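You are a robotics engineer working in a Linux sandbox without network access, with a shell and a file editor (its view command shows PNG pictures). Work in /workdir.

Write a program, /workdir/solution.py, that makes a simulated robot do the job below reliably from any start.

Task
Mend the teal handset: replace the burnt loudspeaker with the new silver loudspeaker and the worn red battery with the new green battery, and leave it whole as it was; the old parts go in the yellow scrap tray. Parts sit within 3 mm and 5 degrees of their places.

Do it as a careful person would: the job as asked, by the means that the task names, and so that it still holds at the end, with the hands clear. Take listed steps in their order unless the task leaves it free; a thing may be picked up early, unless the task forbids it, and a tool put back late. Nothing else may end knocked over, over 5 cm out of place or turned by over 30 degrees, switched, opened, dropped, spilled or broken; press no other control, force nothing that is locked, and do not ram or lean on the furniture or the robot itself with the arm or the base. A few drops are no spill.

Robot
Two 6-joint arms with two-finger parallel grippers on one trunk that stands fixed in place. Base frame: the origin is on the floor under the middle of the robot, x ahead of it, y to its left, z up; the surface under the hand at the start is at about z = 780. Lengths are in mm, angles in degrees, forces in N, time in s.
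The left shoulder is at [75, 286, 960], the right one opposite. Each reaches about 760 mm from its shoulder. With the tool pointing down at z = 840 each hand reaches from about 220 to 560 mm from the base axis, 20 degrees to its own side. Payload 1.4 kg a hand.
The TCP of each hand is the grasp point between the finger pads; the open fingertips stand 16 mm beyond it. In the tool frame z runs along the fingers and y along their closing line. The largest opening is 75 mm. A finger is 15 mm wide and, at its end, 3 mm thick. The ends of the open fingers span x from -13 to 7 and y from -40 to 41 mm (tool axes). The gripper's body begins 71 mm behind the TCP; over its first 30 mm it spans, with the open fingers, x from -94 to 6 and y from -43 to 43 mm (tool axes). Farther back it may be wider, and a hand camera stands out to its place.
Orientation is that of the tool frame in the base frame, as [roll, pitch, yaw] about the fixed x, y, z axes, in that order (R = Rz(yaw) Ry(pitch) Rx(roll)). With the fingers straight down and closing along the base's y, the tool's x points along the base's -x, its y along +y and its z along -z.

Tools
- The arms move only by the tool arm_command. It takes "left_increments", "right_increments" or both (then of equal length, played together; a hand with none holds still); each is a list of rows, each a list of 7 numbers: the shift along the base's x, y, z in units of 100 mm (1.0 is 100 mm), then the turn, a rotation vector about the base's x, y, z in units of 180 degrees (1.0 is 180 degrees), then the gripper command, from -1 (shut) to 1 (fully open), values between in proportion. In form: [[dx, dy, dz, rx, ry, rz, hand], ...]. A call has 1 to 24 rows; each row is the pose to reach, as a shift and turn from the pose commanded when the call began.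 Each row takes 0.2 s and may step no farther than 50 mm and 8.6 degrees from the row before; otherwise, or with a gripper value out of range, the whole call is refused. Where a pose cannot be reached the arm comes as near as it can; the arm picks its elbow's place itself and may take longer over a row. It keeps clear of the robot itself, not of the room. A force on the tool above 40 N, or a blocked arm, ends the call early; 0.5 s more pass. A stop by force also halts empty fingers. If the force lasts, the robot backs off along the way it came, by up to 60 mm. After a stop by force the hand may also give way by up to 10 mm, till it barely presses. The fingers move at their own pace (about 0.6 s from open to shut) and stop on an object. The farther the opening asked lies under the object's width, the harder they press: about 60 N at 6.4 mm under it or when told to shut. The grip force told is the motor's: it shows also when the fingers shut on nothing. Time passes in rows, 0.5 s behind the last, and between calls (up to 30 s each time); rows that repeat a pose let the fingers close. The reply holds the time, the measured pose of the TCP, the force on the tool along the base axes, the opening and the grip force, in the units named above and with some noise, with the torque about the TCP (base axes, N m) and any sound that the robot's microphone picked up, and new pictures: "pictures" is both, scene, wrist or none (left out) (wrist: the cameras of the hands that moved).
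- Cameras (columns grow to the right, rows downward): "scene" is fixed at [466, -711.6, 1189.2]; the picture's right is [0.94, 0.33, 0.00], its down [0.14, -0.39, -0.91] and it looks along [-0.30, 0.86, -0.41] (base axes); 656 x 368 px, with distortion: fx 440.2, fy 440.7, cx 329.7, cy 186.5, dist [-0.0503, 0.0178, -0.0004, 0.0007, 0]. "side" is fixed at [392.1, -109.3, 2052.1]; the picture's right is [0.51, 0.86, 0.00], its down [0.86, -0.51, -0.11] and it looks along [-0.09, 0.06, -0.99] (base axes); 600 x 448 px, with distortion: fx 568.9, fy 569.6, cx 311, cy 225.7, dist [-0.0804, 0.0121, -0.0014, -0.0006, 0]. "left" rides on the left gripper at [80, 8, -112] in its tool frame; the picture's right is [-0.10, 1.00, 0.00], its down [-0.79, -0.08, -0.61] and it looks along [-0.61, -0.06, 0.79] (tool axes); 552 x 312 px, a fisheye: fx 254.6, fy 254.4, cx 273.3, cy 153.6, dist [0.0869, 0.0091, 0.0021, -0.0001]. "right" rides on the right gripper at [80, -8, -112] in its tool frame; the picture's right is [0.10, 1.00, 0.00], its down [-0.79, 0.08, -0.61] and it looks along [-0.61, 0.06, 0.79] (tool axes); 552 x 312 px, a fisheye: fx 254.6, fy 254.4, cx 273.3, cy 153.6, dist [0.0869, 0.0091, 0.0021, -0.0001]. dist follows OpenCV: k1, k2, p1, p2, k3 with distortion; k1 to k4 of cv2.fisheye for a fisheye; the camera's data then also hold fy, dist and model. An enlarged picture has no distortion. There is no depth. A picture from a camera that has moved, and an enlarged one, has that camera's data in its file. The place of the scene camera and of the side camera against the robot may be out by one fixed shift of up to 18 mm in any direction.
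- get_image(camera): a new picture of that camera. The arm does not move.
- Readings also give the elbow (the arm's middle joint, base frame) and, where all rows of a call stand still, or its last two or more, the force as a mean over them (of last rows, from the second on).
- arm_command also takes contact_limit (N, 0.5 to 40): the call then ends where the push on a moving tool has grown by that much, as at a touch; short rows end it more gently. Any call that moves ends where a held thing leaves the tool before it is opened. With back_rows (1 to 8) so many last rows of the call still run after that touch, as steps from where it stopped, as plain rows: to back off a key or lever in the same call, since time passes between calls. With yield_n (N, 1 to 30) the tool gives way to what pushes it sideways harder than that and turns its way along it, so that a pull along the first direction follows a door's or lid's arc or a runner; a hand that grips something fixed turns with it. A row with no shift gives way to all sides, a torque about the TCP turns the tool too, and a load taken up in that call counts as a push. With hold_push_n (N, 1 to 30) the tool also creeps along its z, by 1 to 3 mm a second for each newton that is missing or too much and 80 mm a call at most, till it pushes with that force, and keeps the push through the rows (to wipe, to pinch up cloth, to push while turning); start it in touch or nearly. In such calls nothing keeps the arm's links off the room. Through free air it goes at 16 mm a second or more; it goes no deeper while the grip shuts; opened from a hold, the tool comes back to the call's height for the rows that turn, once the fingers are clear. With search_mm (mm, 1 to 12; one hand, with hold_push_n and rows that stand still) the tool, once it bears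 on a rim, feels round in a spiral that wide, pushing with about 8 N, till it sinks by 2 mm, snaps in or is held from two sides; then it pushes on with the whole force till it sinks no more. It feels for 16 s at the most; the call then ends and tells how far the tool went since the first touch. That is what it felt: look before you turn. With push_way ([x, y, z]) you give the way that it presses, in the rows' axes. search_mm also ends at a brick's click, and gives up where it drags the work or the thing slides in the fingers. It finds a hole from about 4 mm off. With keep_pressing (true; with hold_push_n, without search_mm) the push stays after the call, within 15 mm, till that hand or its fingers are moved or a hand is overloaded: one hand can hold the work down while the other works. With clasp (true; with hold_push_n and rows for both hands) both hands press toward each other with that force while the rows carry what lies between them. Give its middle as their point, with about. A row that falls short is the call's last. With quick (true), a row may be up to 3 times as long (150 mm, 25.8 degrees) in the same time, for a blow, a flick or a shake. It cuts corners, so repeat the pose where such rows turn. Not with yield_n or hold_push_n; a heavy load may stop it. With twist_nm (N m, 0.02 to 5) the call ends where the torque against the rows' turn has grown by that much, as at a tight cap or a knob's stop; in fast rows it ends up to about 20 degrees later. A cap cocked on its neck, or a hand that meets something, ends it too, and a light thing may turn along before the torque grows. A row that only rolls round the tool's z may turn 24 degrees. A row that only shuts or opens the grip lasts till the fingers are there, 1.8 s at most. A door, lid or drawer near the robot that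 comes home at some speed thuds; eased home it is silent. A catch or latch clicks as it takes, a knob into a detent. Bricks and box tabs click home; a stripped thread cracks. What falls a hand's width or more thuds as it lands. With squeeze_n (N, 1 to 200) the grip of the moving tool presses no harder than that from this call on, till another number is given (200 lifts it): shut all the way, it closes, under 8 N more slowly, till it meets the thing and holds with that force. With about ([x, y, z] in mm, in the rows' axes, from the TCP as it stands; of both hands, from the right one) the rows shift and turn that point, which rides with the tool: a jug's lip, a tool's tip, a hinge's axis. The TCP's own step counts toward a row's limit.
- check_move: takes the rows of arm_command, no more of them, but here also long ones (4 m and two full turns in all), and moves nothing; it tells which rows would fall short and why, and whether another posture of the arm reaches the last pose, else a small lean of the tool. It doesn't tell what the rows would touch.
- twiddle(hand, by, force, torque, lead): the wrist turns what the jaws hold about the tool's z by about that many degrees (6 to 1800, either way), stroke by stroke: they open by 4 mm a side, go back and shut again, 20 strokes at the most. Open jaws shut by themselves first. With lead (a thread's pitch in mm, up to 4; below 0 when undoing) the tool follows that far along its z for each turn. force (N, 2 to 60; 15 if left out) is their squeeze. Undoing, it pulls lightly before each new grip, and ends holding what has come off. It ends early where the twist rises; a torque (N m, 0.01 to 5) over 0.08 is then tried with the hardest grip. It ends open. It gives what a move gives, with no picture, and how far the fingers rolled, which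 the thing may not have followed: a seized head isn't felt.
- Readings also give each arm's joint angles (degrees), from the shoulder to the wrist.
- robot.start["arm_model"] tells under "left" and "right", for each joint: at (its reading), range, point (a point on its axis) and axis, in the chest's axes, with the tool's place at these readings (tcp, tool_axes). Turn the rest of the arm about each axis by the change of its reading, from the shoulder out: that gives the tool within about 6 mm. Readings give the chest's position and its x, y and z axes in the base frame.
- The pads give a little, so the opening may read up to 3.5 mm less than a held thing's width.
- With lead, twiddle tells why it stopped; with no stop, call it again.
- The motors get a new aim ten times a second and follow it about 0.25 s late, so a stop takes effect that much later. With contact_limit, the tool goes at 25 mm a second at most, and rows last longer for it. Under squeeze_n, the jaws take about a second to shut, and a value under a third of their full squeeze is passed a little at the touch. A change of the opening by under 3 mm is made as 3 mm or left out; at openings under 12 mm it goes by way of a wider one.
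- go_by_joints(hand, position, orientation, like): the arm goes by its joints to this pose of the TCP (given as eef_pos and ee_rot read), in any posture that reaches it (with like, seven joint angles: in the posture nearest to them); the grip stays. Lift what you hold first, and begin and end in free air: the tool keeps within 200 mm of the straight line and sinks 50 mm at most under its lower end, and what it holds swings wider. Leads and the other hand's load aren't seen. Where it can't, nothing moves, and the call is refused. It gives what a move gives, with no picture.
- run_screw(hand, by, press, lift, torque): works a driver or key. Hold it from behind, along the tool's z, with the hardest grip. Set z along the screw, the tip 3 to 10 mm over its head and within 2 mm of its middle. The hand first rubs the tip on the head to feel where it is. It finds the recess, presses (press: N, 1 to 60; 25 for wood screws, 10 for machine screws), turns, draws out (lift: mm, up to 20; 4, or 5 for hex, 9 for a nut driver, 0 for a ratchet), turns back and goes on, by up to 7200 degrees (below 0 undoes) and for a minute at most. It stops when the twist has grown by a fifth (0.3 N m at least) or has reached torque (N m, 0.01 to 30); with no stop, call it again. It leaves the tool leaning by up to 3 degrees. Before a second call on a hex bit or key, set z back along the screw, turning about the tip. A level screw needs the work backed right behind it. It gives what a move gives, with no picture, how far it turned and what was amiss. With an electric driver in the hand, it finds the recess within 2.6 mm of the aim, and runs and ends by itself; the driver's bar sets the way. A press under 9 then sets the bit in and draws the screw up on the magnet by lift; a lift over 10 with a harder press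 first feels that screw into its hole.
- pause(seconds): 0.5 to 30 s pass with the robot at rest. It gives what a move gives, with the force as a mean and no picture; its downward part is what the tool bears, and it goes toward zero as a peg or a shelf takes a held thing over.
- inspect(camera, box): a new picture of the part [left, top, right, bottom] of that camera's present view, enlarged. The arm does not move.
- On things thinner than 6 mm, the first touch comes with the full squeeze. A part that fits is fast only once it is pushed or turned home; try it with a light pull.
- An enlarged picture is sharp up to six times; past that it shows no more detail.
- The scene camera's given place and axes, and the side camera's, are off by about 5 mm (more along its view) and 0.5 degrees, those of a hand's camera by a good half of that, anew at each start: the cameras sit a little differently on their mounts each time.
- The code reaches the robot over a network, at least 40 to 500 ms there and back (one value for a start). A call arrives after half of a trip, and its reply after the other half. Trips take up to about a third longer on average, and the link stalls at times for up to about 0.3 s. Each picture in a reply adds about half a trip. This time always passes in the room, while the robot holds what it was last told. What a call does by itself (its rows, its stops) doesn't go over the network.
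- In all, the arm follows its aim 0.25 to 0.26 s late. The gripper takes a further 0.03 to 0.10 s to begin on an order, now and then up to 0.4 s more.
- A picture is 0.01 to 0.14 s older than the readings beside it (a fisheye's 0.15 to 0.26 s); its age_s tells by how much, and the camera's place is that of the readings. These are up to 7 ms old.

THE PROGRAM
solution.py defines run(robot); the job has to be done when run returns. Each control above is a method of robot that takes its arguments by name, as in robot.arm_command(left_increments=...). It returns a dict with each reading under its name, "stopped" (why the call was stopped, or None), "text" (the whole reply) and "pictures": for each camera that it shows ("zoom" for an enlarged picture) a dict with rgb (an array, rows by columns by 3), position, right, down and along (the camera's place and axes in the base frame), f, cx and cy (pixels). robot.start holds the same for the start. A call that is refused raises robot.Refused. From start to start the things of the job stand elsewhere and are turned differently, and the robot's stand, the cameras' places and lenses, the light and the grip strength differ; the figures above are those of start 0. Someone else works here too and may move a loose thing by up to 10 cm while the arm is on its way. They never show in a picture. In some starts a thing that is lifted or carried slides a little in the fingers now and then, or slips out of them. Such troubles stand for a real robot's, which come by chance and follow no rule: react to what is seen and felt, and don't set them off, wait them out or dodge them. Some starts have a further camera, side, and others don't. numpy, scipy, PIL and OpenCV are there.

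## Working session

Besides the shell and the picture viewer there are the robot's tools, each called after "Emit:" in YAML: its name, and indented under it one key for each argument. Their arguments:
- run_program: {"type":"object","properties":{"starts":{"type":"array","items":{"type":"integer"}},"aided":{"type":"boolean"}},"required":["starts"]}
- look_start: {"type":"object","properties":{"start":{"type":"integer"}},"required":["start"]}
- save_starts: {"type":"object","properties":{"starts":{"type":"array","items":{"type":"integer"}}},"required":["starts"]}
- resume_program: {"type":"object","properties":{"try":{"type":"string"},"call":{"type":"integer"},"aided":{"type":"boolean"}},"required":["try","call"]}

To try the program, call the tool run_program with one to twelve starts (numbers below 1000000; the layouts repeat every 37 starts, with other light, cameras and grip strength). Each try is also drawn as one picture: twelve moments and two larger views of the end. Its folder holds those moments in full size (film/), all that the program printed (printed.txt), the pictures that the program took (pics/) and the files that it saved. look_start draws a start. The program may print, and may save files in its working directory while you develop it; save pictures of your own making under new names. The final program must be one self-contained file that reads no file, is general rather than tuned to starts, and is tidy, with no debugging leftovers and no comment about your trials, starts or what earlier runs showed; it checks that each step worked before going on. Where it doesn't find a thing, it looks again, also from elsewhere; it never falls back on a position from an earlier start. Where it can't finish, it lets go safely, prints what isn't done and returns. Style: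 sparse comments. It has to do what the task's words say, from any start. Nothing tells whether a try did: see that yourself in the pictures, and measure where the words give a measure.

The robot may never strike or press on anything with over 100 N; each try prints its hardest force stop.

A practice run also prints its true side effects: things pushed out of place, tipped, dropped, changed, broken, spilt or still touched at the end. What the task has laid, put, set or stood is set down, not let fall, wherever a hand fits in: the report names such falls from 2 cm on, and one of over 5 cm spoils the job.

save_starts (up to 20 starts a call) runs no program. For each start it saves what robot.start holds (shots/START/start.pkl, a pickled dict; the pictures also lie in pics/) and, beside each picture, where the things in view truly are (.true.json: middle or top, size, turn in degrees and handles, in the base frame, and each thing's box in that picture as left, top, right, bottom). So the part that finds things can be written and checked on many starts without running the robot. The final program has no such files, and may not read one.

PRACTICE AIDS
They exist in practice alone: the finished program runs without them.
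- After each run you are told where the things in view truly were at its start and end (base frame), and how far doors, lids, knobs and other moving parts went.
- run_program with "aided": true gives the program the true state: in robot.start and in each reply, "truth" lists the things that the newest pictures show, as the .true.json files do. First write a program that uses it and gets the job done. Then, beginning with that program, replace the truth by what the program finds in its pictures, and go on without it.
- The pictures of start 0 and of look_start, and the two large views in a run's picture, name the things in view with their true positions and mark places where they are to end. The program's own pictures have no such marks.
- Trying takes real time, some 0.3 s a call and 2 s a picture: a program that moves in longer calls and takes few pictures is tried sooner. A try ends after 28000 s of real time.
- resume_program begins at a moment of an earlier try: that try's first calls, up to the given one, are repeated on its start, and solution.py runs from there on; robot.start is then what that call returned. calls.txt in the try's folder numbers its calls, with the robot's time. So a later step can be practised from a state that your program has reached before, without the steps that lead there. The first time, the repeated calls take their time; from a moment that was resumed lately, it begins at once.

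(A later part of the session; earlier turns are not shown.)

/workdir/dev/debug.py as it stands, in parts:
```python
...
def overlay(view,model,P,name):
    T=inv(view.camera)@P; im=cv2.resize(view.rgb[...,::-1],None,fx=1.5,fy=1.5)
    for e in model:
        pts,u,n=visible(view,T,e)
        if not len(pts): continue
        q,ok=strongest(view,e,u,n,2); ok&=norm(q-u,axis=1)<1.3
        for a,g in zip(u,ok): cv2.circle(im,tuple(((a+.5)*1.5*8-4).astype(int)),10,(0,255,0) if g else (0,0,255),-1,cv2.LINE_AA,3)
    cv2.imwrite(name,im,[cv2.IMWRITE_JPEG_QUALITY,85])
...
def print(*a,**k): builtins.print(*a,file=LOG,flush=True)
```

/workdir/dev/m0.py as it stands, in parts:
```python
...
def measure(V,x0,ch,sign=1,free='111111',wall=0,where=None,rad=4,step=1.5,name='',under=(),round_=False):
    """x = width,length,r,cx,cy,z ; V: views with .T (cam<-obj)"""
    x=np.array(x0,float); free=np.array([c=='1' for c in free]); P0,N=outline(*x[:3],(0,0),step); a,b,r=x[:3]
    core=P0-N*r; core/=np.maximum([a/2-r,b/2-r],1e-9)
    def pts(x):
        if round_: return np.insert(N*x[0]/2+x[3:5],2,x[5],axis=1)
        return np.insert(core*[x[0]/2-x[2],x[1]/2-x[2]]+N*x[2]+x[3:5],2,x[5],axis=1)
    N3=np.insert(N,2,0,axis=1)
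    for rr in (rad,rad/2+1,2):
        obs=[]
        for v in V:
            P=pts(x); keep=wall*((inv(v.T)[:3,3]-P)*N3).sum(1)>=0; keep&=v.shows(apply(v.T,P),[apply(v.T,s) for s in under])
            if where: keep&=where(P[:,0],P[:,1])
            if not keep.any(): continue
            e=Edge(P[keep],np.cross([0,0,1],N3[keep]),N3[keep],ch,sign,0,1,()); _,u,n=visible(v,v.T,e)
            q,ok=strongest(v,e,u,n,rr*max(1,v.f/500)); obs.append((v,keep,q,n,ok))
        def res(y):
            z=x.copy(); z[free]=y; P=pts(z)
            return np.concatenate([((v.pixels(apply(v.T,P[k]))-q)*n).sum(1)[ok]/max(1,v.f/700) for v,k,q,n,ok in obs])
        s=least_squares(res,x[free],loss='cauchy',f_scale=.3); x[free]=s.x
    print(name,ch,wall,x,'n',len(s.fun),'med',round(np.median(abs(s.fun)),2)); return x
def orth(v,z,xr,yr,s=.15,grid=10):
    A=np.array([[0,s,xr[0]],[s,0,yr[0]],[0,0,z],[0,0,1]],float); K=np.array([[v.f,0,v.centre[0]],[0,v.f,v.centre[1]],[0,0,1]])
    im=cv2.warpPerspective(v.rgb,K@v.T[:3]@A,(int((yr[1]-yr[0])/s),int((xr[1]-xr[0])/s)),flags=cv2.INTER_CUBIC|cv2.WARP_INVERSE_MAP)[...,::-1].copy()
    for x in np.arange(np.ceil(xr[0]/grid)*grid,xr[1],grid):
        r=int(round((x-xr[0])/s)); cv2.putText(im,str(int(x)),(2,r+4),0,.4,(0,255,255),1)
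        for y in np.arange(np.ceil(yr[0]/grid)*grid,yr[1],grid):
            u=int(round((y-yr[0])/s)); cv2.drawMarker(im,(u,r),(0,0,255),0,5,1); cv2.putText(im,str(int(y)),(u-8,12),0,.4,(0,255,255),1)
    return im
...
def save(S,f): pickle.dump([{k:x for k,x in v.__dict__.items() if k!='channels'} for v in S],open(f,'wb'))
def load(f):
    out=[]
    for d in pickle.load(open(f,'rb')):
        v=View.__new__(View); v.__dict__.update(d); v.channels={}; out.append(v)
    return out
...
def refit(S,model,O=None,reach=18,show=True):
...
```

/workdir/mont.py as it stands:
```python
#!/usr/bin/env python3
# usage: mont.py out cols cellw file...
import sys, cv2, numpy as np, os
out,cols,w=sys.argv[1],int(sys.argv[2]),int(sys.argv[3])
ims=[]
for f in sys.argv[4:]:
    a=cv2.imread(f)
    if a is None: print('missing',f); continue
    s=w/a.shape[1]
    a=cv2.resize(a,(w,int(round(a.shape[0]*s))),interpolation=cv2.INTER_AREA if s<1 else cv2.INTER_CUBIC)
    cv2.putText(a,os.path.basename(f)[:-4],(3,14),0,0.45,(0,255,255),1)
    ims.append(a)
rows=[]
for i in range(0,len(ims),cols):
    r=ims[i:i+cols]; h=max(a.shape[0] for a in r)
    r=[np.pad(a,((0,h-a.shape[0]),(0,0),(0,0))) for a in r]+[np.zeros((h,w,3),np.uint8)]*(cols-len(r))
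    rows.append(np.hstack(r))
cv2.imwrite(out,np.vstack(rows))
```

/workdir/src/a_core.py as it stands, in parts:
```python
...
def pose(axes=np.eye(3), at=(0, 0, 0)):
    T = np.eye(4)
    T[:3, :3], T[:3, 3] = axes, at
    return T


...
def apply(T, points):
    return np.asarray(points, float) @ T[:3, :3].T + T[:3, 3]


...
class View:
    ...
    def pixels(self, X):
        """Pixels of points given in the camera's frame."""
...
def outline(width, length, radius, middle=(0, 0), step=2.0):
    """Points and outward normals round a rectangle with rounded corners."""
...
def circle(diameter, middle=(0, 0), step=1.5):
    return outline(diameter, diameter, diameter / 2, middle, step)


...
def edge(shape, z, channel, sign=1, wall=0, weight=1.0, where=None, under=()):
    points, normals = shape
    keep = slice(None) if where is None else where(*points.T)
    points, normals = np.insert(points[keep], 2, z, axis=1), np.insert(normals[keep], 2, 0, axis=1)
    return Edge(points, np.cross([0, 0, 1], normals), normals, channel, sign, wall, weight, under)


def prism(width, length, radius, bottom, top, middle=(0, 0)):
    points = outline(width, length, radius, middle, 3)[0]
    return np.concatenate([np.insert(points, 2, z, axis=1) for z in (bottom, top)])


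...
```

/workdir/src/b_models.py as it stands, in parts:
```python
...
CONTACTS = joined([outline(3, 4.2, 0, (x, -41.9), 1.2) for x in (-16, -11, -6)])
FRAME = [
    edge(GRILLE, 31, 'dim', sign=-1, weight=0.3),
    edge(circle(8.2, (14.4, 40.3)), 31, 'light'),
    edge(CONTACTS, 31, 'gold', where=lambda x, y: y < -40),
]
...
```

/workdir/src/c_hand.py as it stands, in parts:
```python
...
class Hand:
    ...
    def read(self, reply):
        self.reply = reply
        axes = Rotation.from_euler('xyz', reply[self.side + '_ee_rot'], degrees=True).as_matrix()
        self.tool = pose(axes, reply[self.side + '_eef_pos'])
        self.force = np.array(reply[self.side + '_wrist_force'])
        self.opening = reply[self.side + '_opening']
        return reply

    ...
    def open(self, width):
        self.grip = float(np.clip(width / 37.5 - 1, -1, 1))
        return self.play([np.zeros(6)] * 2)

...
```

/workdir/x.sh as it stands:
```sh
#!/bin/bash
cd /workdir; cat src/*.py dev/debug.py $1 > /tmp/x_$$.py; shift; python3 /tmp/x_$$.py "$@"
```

View /workdir/pics/m1.png

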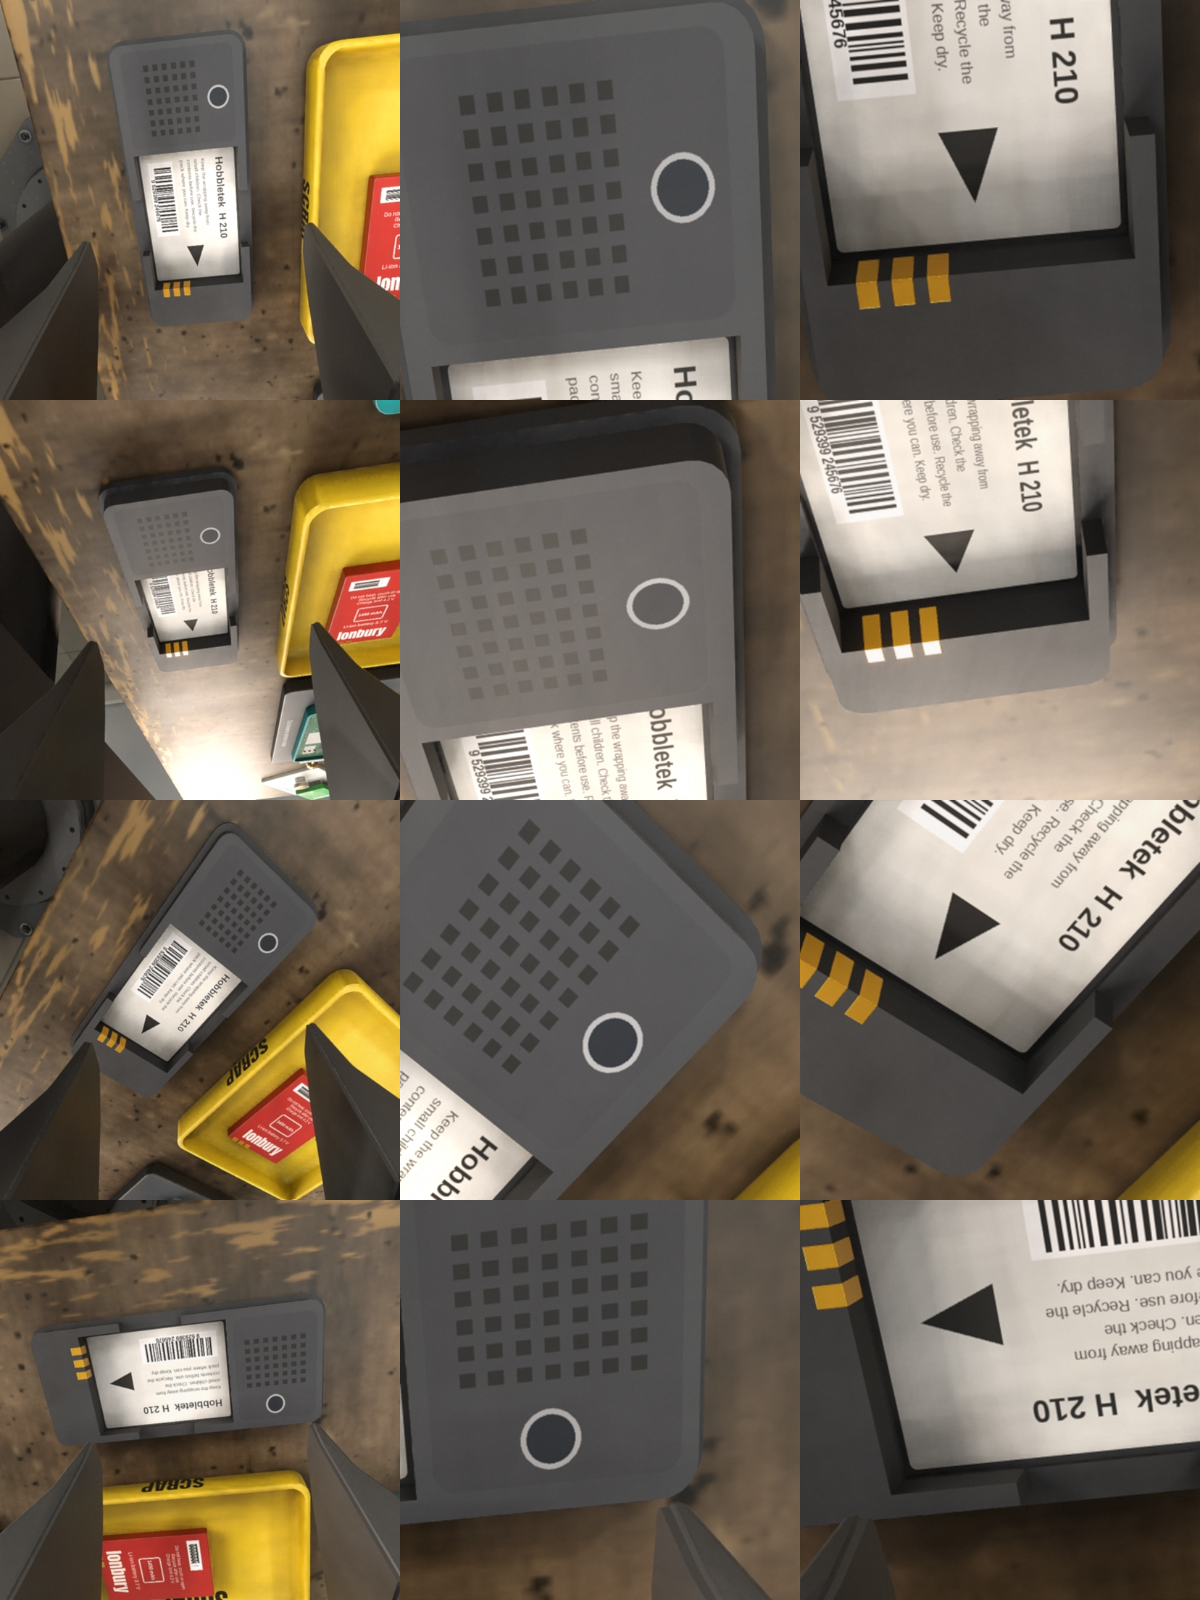

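View /workdir/pics/m2.png

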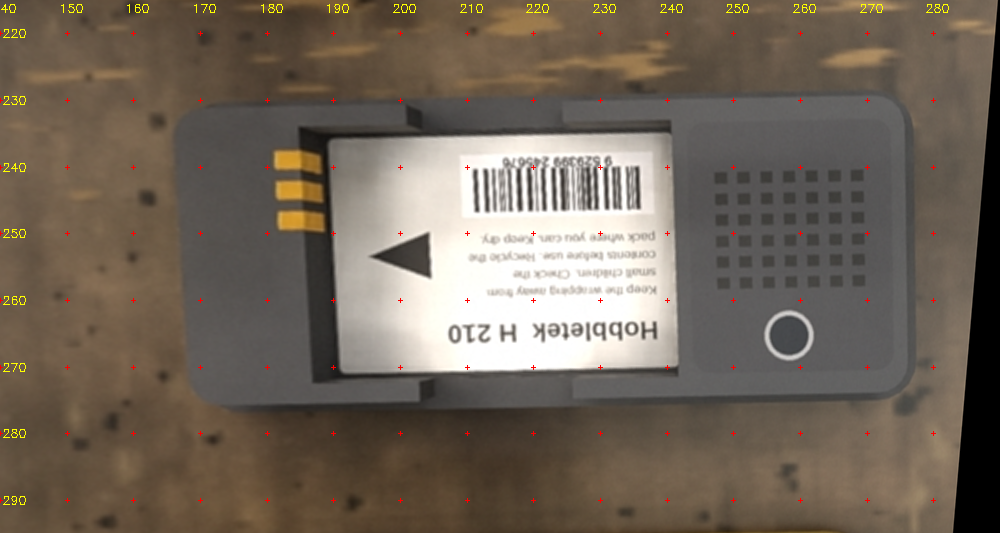

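```bash
cd /workdir && cat > /tmp/q3.py <<'E'
exec(open('/workdir/dev/m0.py').read())
import os; os.chdir('/tmp')
S=load('/workdir/pics/frame.pkl')
W=[v for v in S if v.kind=='w']; N=[v for v in S if v.kind=='n']
# first pose by PnP from hand-picked ortho points of view 0
for v in S: v.T=inv(v.W)
v=W[0]; pts={(14.4,40.3,31):(265.3,258.3),(-11.8,29.5,31):(241.5,248.2),(5.6,52.2,31):(257.3,268.7),(-11.8,52.2,31):(241.2,268.5),(-16,-41.9,31):(238.8,183),(-6,-41.9,31):(248,183.3)}
u=v.pixels(apply(v.T,[(*b,791) for b in pts.values()])); K=np.array([[v.f,0,v.centre[0]],[0,v.f,v.centre[1]],[0,0,1]])
ok,r,t=cv2.solvePnP(np.array(list(pts),float),u,K,None,flags=cv2.SOLVEPNP_SQPNP); T=pose(cv2.Rodrigues(r)[0],t.ravel()); print(v.W@T); 
O=v.W@T
print(inv(O)@v.W[:,3])
def WALLS():
    return [prism(3.4,62,.1,23,31,(s*23,-9.1)) for s in (-1,1)]+[prism(49,20,.1,23,31,(0,-49.8)),prism(49,38,.1,23,31,(0,40.6))]
LAB=[edge(outline(41.6,60,1,(0,-9.1)),23.1,'light',under=WALLS())]
refit(S,FRAME+LAB,O,reach=25)
for i,v in enumerate(W): overlay(v,FRAME+LAB,v.camera@v.T,'/tmp/o%d.jpg'%i)
save(S,'/workdir/pics/frame2.pkl')
E
./x.sh /tmp/q3.py && python3 mont.py pics/m1.png 3 600 /tmp/o[0-5].jpg
```

```text
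[[  1.    -0.02   0.05 249.67]
 [  0.02   1.     0.01 217.05]
 [ -0.05  -0.01   1.   743.74]
 [  0.     0.     0.     1.  ]]
[  8.35  44.03 202.23   1.  ]
1.0 217
1.0 217
1.0 217
1.0 217
1.0 217
1.0 217
```

View /workdir/pics/m1.png

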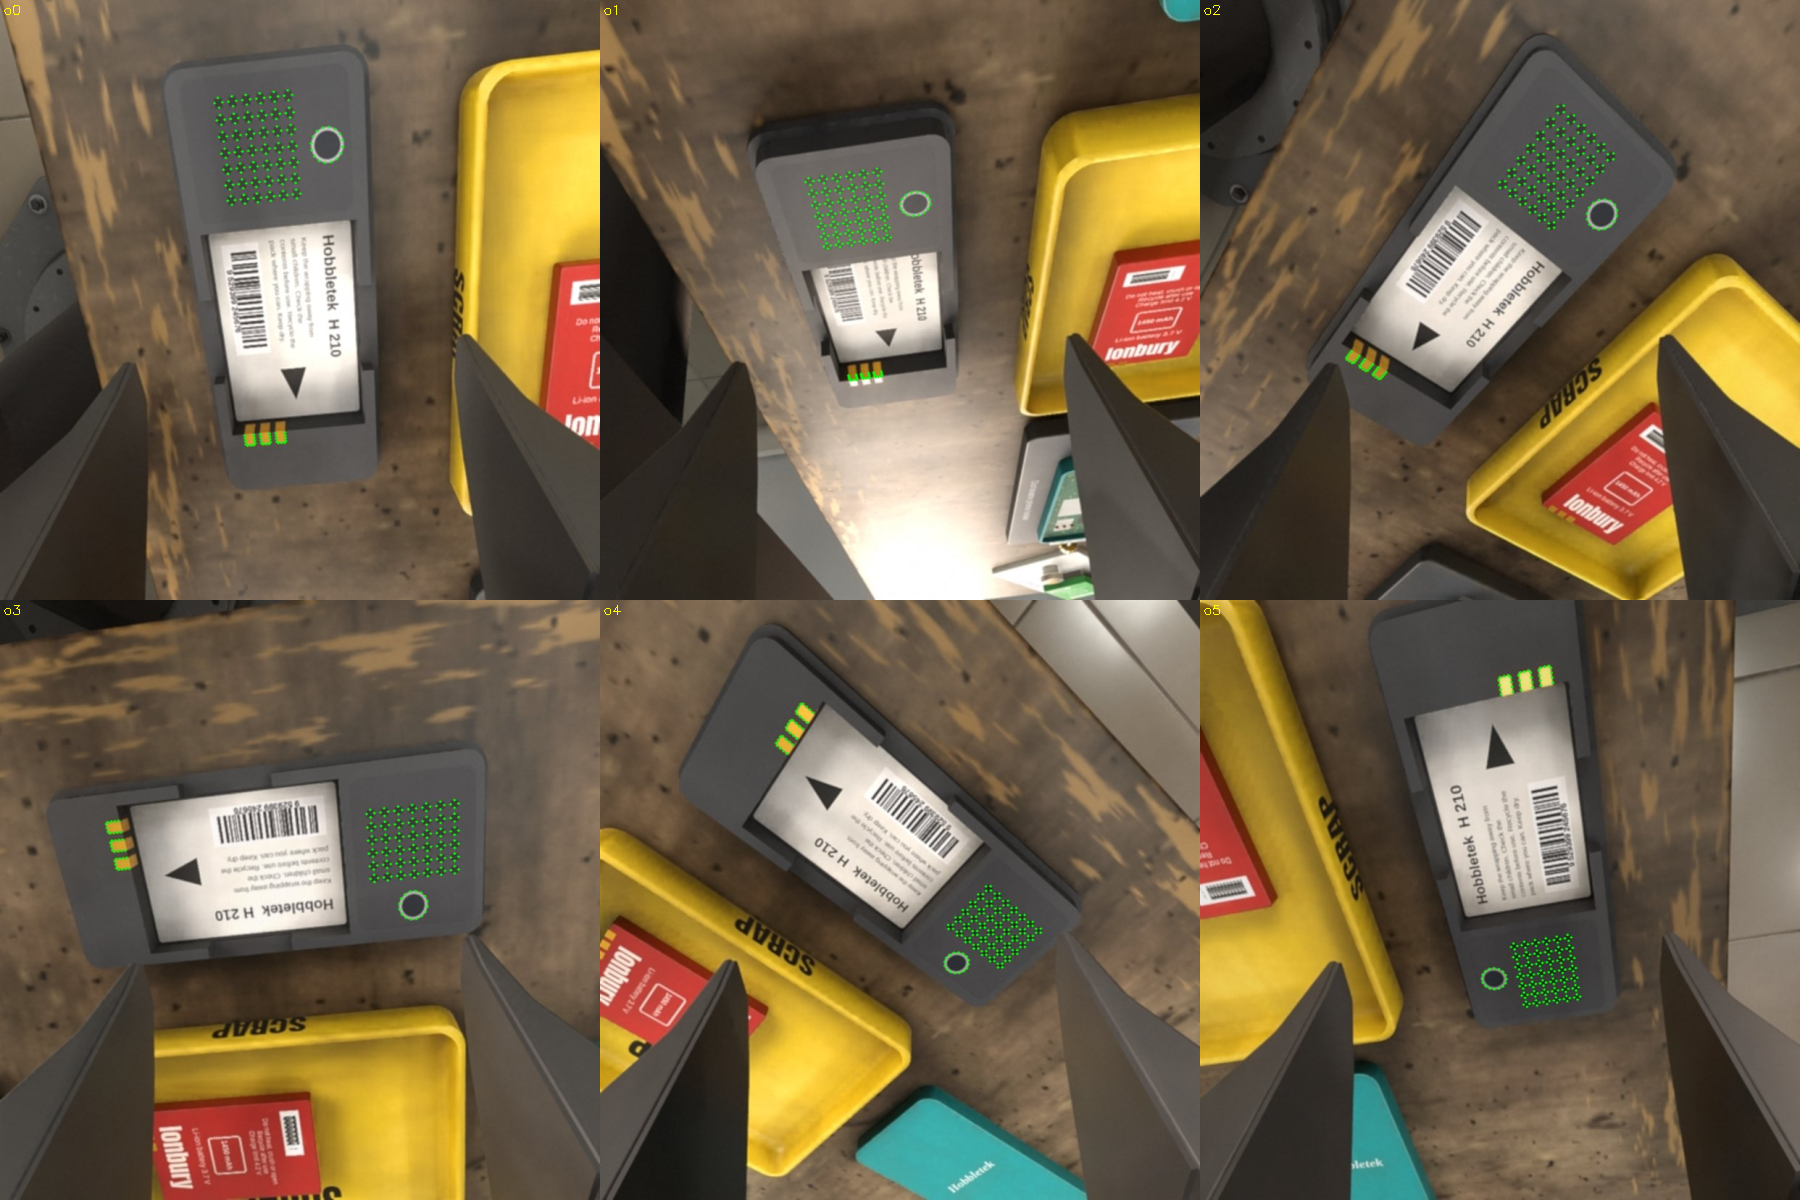

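```bash
cd /workdir && cat > /tmp/q3.py <<'E'
exec(open('/workdir/dev/m0.py').read())
import os; os.chdir('/tmp')
S=load('/workdir/pics/frame2.pkl')
W=[v for v in S if v.kind=='w']; N=[v for v in S if v.kind=='n']
G=[W[i] for i in (0,2,3,4,5)]
notch=lambda x,y:(y<-23)|(y>5)
for it in range(3):
    lab=measure(G,(41.6,60,1,0,-9.1,23.1),'light',free='110111',wall=-1,name='label',rad=3)
    top=measure(G,(42.6,61.4,.1,0,-9.1,31),'light',free='110110',wall=1,where=notch,name='well',rad=3)
    M=FRAME[:2]+[edge(outline(*lab[:3],lab[3:5]),lab[5],'light',wall=-1),edge(outline(*top[:3],top[3:5]),31,'light',wall=1,where=notch),edge(CONTACTS,31,'gold',where=lambda x,y:y<-40,weight=.5)]
    refit(S,M); G=W
ring=measure(N,(8.2,8.2,4.1,14.4,40.3,31),'light',free='100111',round_=True,name='ring',rad=2)
ring=measure(N,(6.8,6.8,3.4,14.4,40.3,31),'light',sign=-1,free='100111',round_=True,name='ring',rad=2)
for x in (-16,-11,-6): measure([N[i] for i in (1,5,7,9,11)],(3,4.2,.01,x,-41.9,31),'gold',free='110111',where=lambda x,y:y<-40.5,name='c',rad=2,step=.5)
for i,j in ((0,0),(5,0),(0,6),(5,6)): measure(N[::2],(1.95,2.1,.01,-11.8+3.48*i,29.5+3.78*j,31),'dim',sign=-1,free='110110',name='g',rad=2,step=.7)
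a=[orth(v,lab[5],(-24,24),(-48,0),.08,5) for v in (N[1],N[7])]
b=[orth(v,31,(-30,30),(15,68),.088,5)[:,:600] for v in (N[0],N[6])]
cv2.imwrite('/workdir/pics/m1.png',np.vstack([np.hstack(a),np.hstack(b)]))
save(S,'/workdir/pics/frame3.pkl')
E
./x.sh /tmp/q3.py
```

```text
label light -1 [40.73 59.57  1.   -0.25 -9.15 22.72] n 467 med 0.15Traceback (most recent call last):
  File "/tmp/x_3149.py", line 451, in <module>
    top=measure(G,(42.6,61.4,.1,0,-9.1,31),'light',free='110110',wall=1,where=notch,name='well',rad=3)
  File "<string>", line 33, in measure
    return func(*args, **kwargs)
    vector_fun = VectorFunction(
        fun_wrapped,
    ...<6 lines>...
        workers=workers
    )
    self._update_fun()
    ~~~~~~~~~~~~~~~~^^
    self.f = self.fun_wrapped(xp_copy(self.x))
             ~~~~~~~~~~~~~~~~^^^^^^^^^^^^^^^^^
    return np.atleast_1d(self.fun(x))
                         ~~~~~~~~^^^
    return self.f(x, *self.args, **self.kwargs)
           ~~~~~~^^^^^^^^^^^^^^^^^^^^^^^^^^^^^^
  File "<string>", line 32, in res
ValueError: need at least one array to concatenate
```

```bash
cd /workdir && python3 - <<'E'
s=open('dev/m0.py').read()
s=s.replace("return np.concatenate([((v.pixels(apply(v.T,P[k]))-q)*n).sum(1)[ok]/max(1,v.f/700) for v,k,q,n,ok in obs])","return np.concatenate([((v.pixels(apply(v.T,P[k]))-q)*n).sum(1)[ok]/max(1,v.f/700) for v,k,q,n,ok in obs]+[(z-x0)*.05])")
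s=s.replace("s=least_squares(res,x[free],loss='cauchy',f_scale=.3)","s=least_squares(res,x[free],loss='cauchy',f_scale=.3,bounds=(np.array(x0)[free]-4,np.array(x0)[free]+4))")
open('dev/m0.py','w').write(s)
E
./x.sh /tmp/q3.py
```

```text
label light -1 [40.73 59.57  1.   -0.25 -9.15 22.72] n 473 med 0.15
well light 1 [42.66 61.61  0.1  -0.12 -9.15 31.  ] n 118 med 0.12
0.99 316
0.89 282
0.97 298
0.94 287
0.99 300
0.98 311

label light -1 [40.73 59.58  1.   -0.24 -9.16 22.72] n 571 med 0.05
well light 1 [42.66 61.61  0.1  -0.12 -9.14 31.  ] n 143 med 0.1
0.99 316
0.89 282
0.97 298
0.94 287
0.99 300
0.98 311

label light -1 [40.74 59.58  1.   -0.24 -9.16 22.72] n 571 med 0.05
well light 1 [42.66 61.61  0.1  -0.12 -9.14 31.  ] n 143 med 0.09
0.99 316
0.89 282
0.97 298
0.94 287
0.99 300
0.98 311

ring light 0 [ 8.19  8.2   4.1  14.47 40.28 31.09] n 102 med 0.15
ring light 0 [ 6.63  6.8   3.4  14.47 40.28 31.09] n 102 med 0.16
c gold 0 [  2.98   4.26   0.01 -15.93 -42.02  30.87] n 43 med 0.06
c gold 0 [  2.98   4.2    0.01 -10.97 -41.9   30.97] n 65 med 0.08
c gold 0 [  2.97   4.2    0.01  -6.01 -41.93  30.88] n 68 med 0.09
g dim 0 [  1.9    2.13   0.01 -11.78  29.52  31.  ] n 76 med 0.33
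g dim 0 [ 1.89  2.11  0.01  5.61 29.53 31.  ] n 78 med 0.24
g dim 0 [  1.91   2.12   0.01 -11.79  52.08  31.  ] n 78 med 0.33
g dim 0 [ 1.9   2.12  0.01  5.59 52.09 31.  ] n 78 med 0.23
```

View /workdir/pics/m1.png

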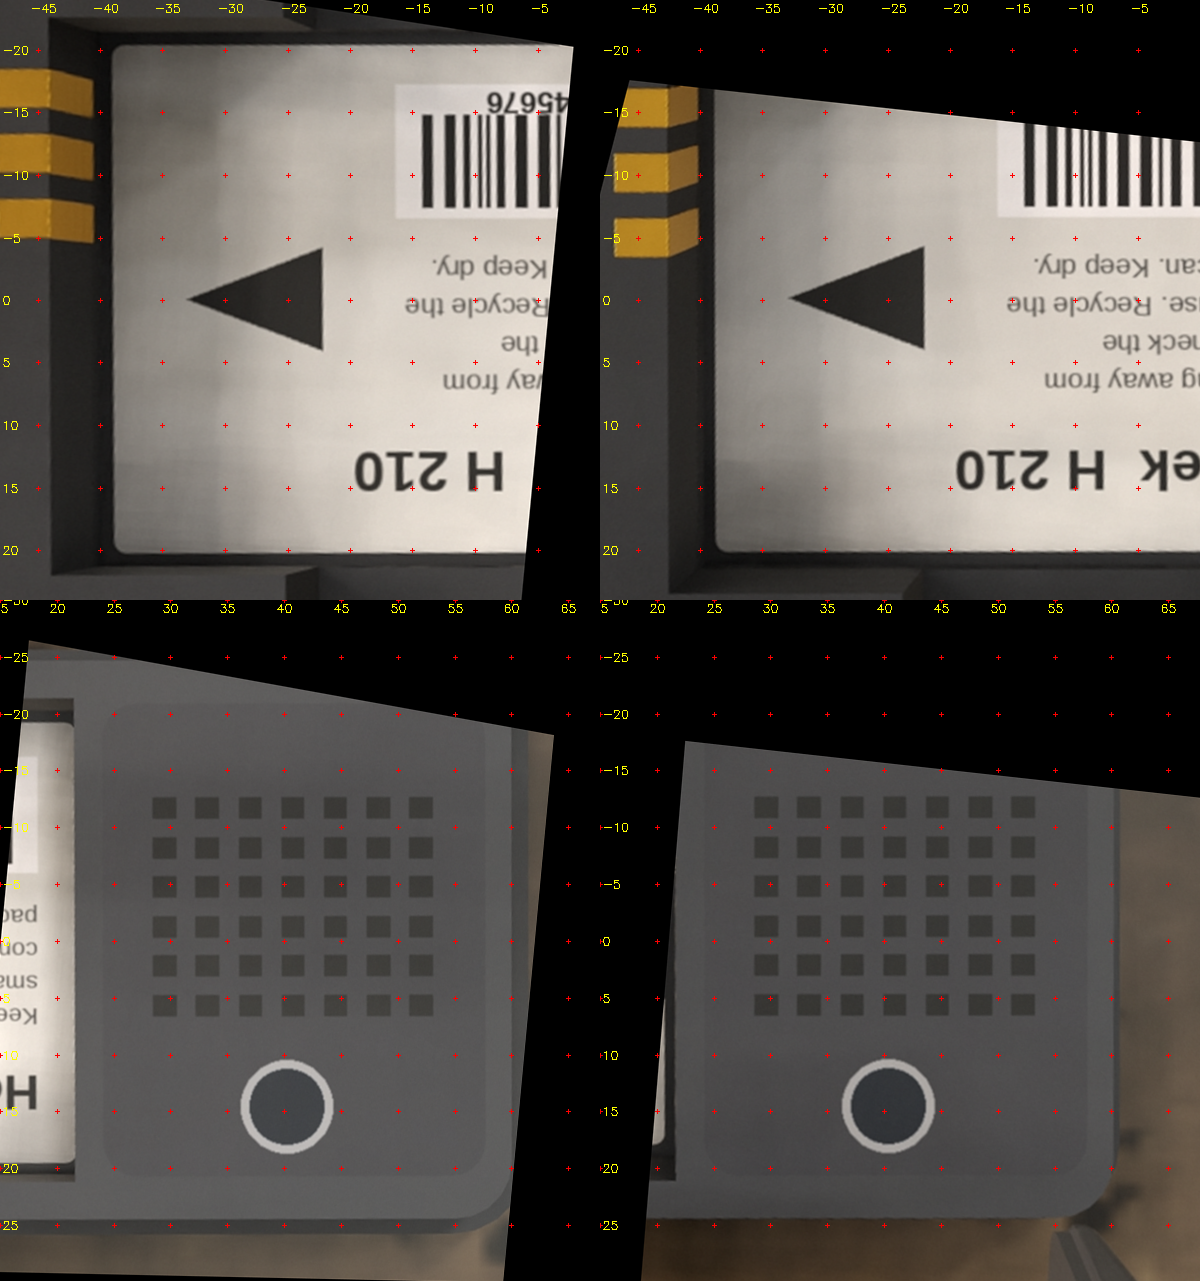

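```bash
cd /workdir && cat > /tmp/q4.py <<'E'
exec(open('/workdir/dev/m0.py').read())
import os; os.chdir('/tmp')
S=load('/workdir/pics/spares.pkl')
W=[v for v in S if v.kind=='w']
ims=[cv2.resize(v.rgb[...,::-1],(380,380)) for v in S]
cv2.imwrite('/workdir/pics/m1.png',np.vstack([np.hstack(ims[i:i+6]) for i in range(0,len(ims),6)]))
for v in W: v.T=inv(v.W)
cv2.imwrite('/workdir/pics/m2.png',orth(W[0],798.6,(300,450),(-310,-140),.2))
E
./x.sh /tmp/q4.py
```

```text
(no output)
```

View /workdir/pics/m1.png

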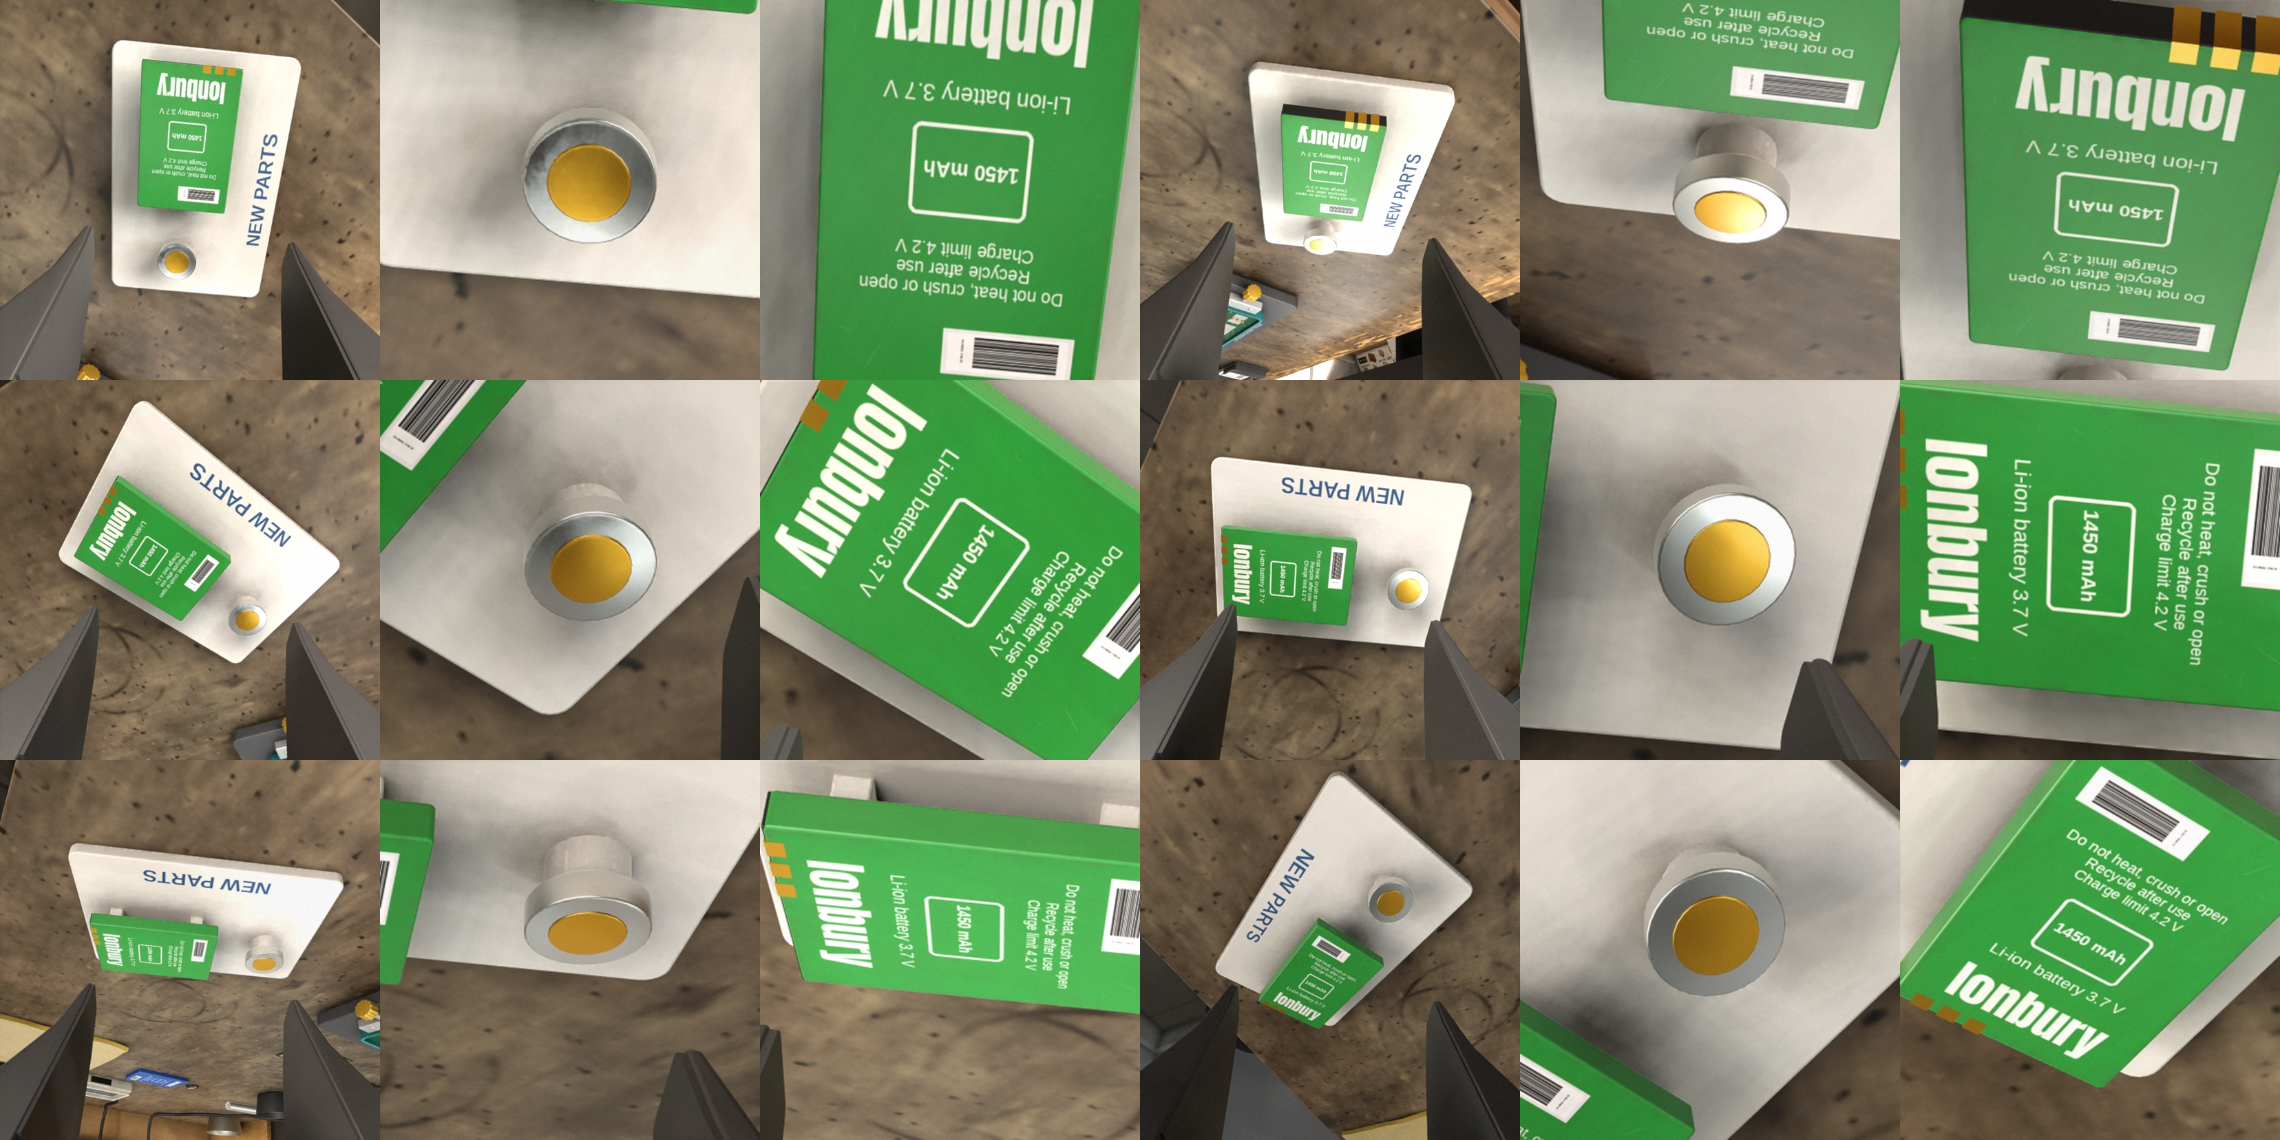

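View /workdir/pics/m2.png

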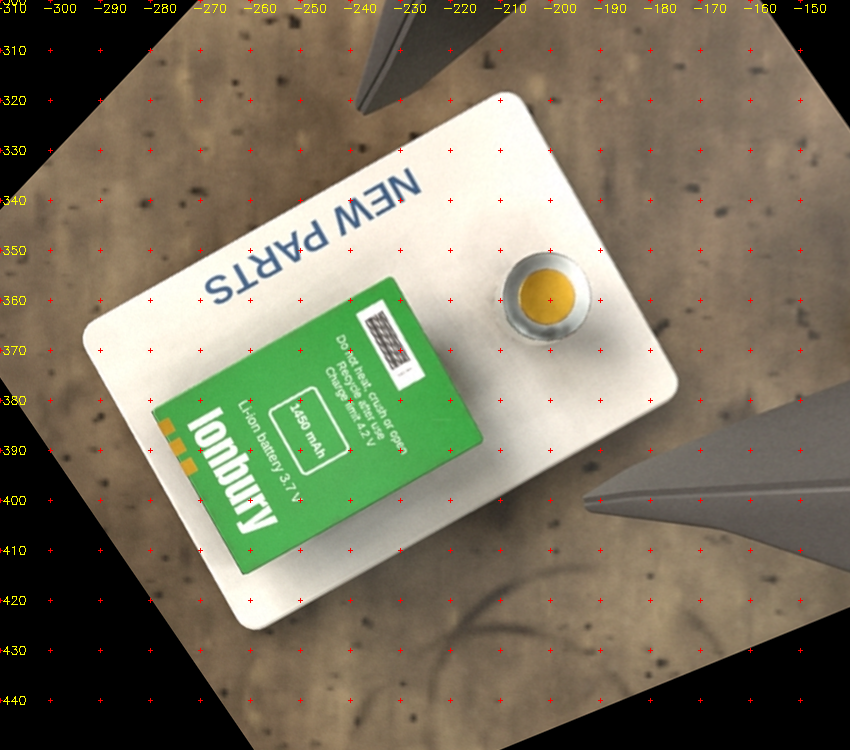

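```bash
cd /workdir && cat > /tmp/q4.py <<'E'
exec(open('/workdir/dev/m0.py').read())
import os; os.chdir('/tmp')
S=load('/workdir/pics/spares.pkl')
W=[v for v in S if v.kind=='w']; N=[v for v in S if v.kind=='n']
for v in S: v.T=inv(v.W)
v=W[0]; pts={(-20.8,-39.2,29):(382,-279.7),(20.8,-39.2,29):(414.8,-261.5),(20.8,21,29):(388,-213.3),(-20.8,21,29):(355.3,-231.7),(0,48.9,29):(359.3,-200.6)}
u=v.pixels(apply(v.T,[(*b,798.6) for b in pts.values()])); K=np.array([[v.f,0,v.centre[0]],[0,v.f,v.centre[1]],[0,0,1]])
ok,r,t=cv2.solvePnP(np.array(list(pts),float),u,K,None,flags=cv2.SOLVEPNP_SQPNP); T=pose(cv2.Rodrigues(r)[0],t.ravel()); O=v.W@T; print(O)
B=outline(41.6,60.2,1,(0,-9.1))
M=[edge(B,28.8,'green',wall=-1),edge(B,23.2,'green',wall=1,where=lambda x,y:y>-37),edge(B,28.8,'green',wall=1,where=lambda x,y:(y<-39)&(x>-3)),edge(circle(12.4,(0,48.9)),29,'gold',weight=.5)]
# scale about table point
k=1.11
for v in S: v.W=v.W.copy(); v.W[:3,3]=(v.W[:3,3]-[380,-240,798.6])*k+[380,-240,798.6]
O=W[0].W@T; print(O)
refit(S,M,O,reach=20)
for it in range(3):
    a=measure(W,(41.6,60.2,1,0,-9.1,28.8),'green',free='110111',wall=-1,name='top',rad=2)
    b=measure(W,(41.6,60.2,1,0,-9.1,23.2),'green',free='100101',wall=1,where=lambda x,y:y>-37,name='bottom',rad=2)
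    g=measure(N[::2],(12.4,12.4,6.2,0,48.9,29),'gold',free='100111',round_=True,name='gold',rad=3)
    r1=measure(N[1::2],(20.6,13.6,1.5,0,-10,29),'red',free='111111',name='rect out',rad=3)
    bl=measure(W,(83,119,5,-5,13,14),'light',wall=-1,name='block',rad=6)
    M=M[:3]+[edge(circle(g[0],g[3:5]),g[5],'gold',weight=.5),edge(outline(*bl[:3],bl[3:5]),bl[5],'light',wall=-1,weight=.5,under=[prism(42,61,1,23,29,(0,-9.1))])]
    refit(S,M)
for i,v in enumerate(W): overlay(v,M,v.camera@v.T,'/tmp/o%d.jpg'%i)
cv2.imwrite('/workdir/pics/m2.png',orth(W[0],29,(-55,45),(-55,80),.12))
save(S,'/workdir/pics/spares2.pkl')
E
./x.sh /tmp/q4.py && python3 mont.py pics/m1.png 3 500 /tmp/o[0-5].jpg
```

```text
[[   0.87   -0.49   -0.02  380.39]
 [   0.49    0.87   -0.01 -236.83]
 [   0.02    0.      1.    753.49]
 [   0.      0.      0.      1.  ]]
[[   0.87   -0.49   -0.02  381.71]
 [   0.49    0.87   -0.01 -239.18]
 [   0.02    0.      1.    771.34]
 [   0.      0.      0.      1.  ]]
0.87 110
0.82 95
0.89 110
1.0 117
0.9 112
0.92 115

top green -1 [41.56 60.24  1.    0.   -9.09 28.82] n 580 med 0.09
bottom green 1 [41.59 60.2   1.    0.01 -9.1  23.17] n 188 med 0.07
gold gold 0 [12.2  12.4   6.2  -0.05 48.31 28.64] n 150 med 0.24
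rect out red 0 [ 19.45  11.94   1.46  -1.4  -11.31  29.38] n 204 med 0.18
block light -1 [ 83.14 118.47   5.7   -5.91  12.48  14.54] n 1042 med 0.36
1.0 322
0.94 254
1.0 260
1.0 233
1.0 212
0.97 190

top green -1 [41.5  60.2   1.   -0.01 -9.11 28.9 ] n 579 med 0.1
bottom green 1 [41.58 60.2   1.    0.04 -9.1  23.14] n 188 med 0.08
gold gold 0 [12.21 12.4   6.2  -0.07 48.32 28.7 ] n 150 med 0.19
rect out red 0 [ 19.3   11.95   1.45  -1.33 -11.32  29.43] n 203 med 0.11
block light -1 [ 83.14 118.54   5.17  -5.9   12.51  14.47] n 1067 med 0.11
1.0 322
0.94 254
1.0 260
1.0 233
1.0 212
0.97 191

top green -1 [41.49 60.21  1.   -0.01 -9.11 28.89] n 579 med 0.1
bottom green 1 [41.58 60.2   1.    0.04 -9.1  23.15] n 188 med 0.08
gold gold 0 [12.21 12.4   6.2  -0.08 48.33 28.7 ] n 150 med 0.19
rect out red 0 [19.83 15.89  1.52 -1.61 -9.35 29.47] n 161 med 0.11
block light -1 [ 83.16 118.61   5.15  -5.89  12.54  14.4 ] n 1066 med 0.11
1.0 322
0.93 252
1.0 260
1.0 233
1.0 212
0.97 191
```

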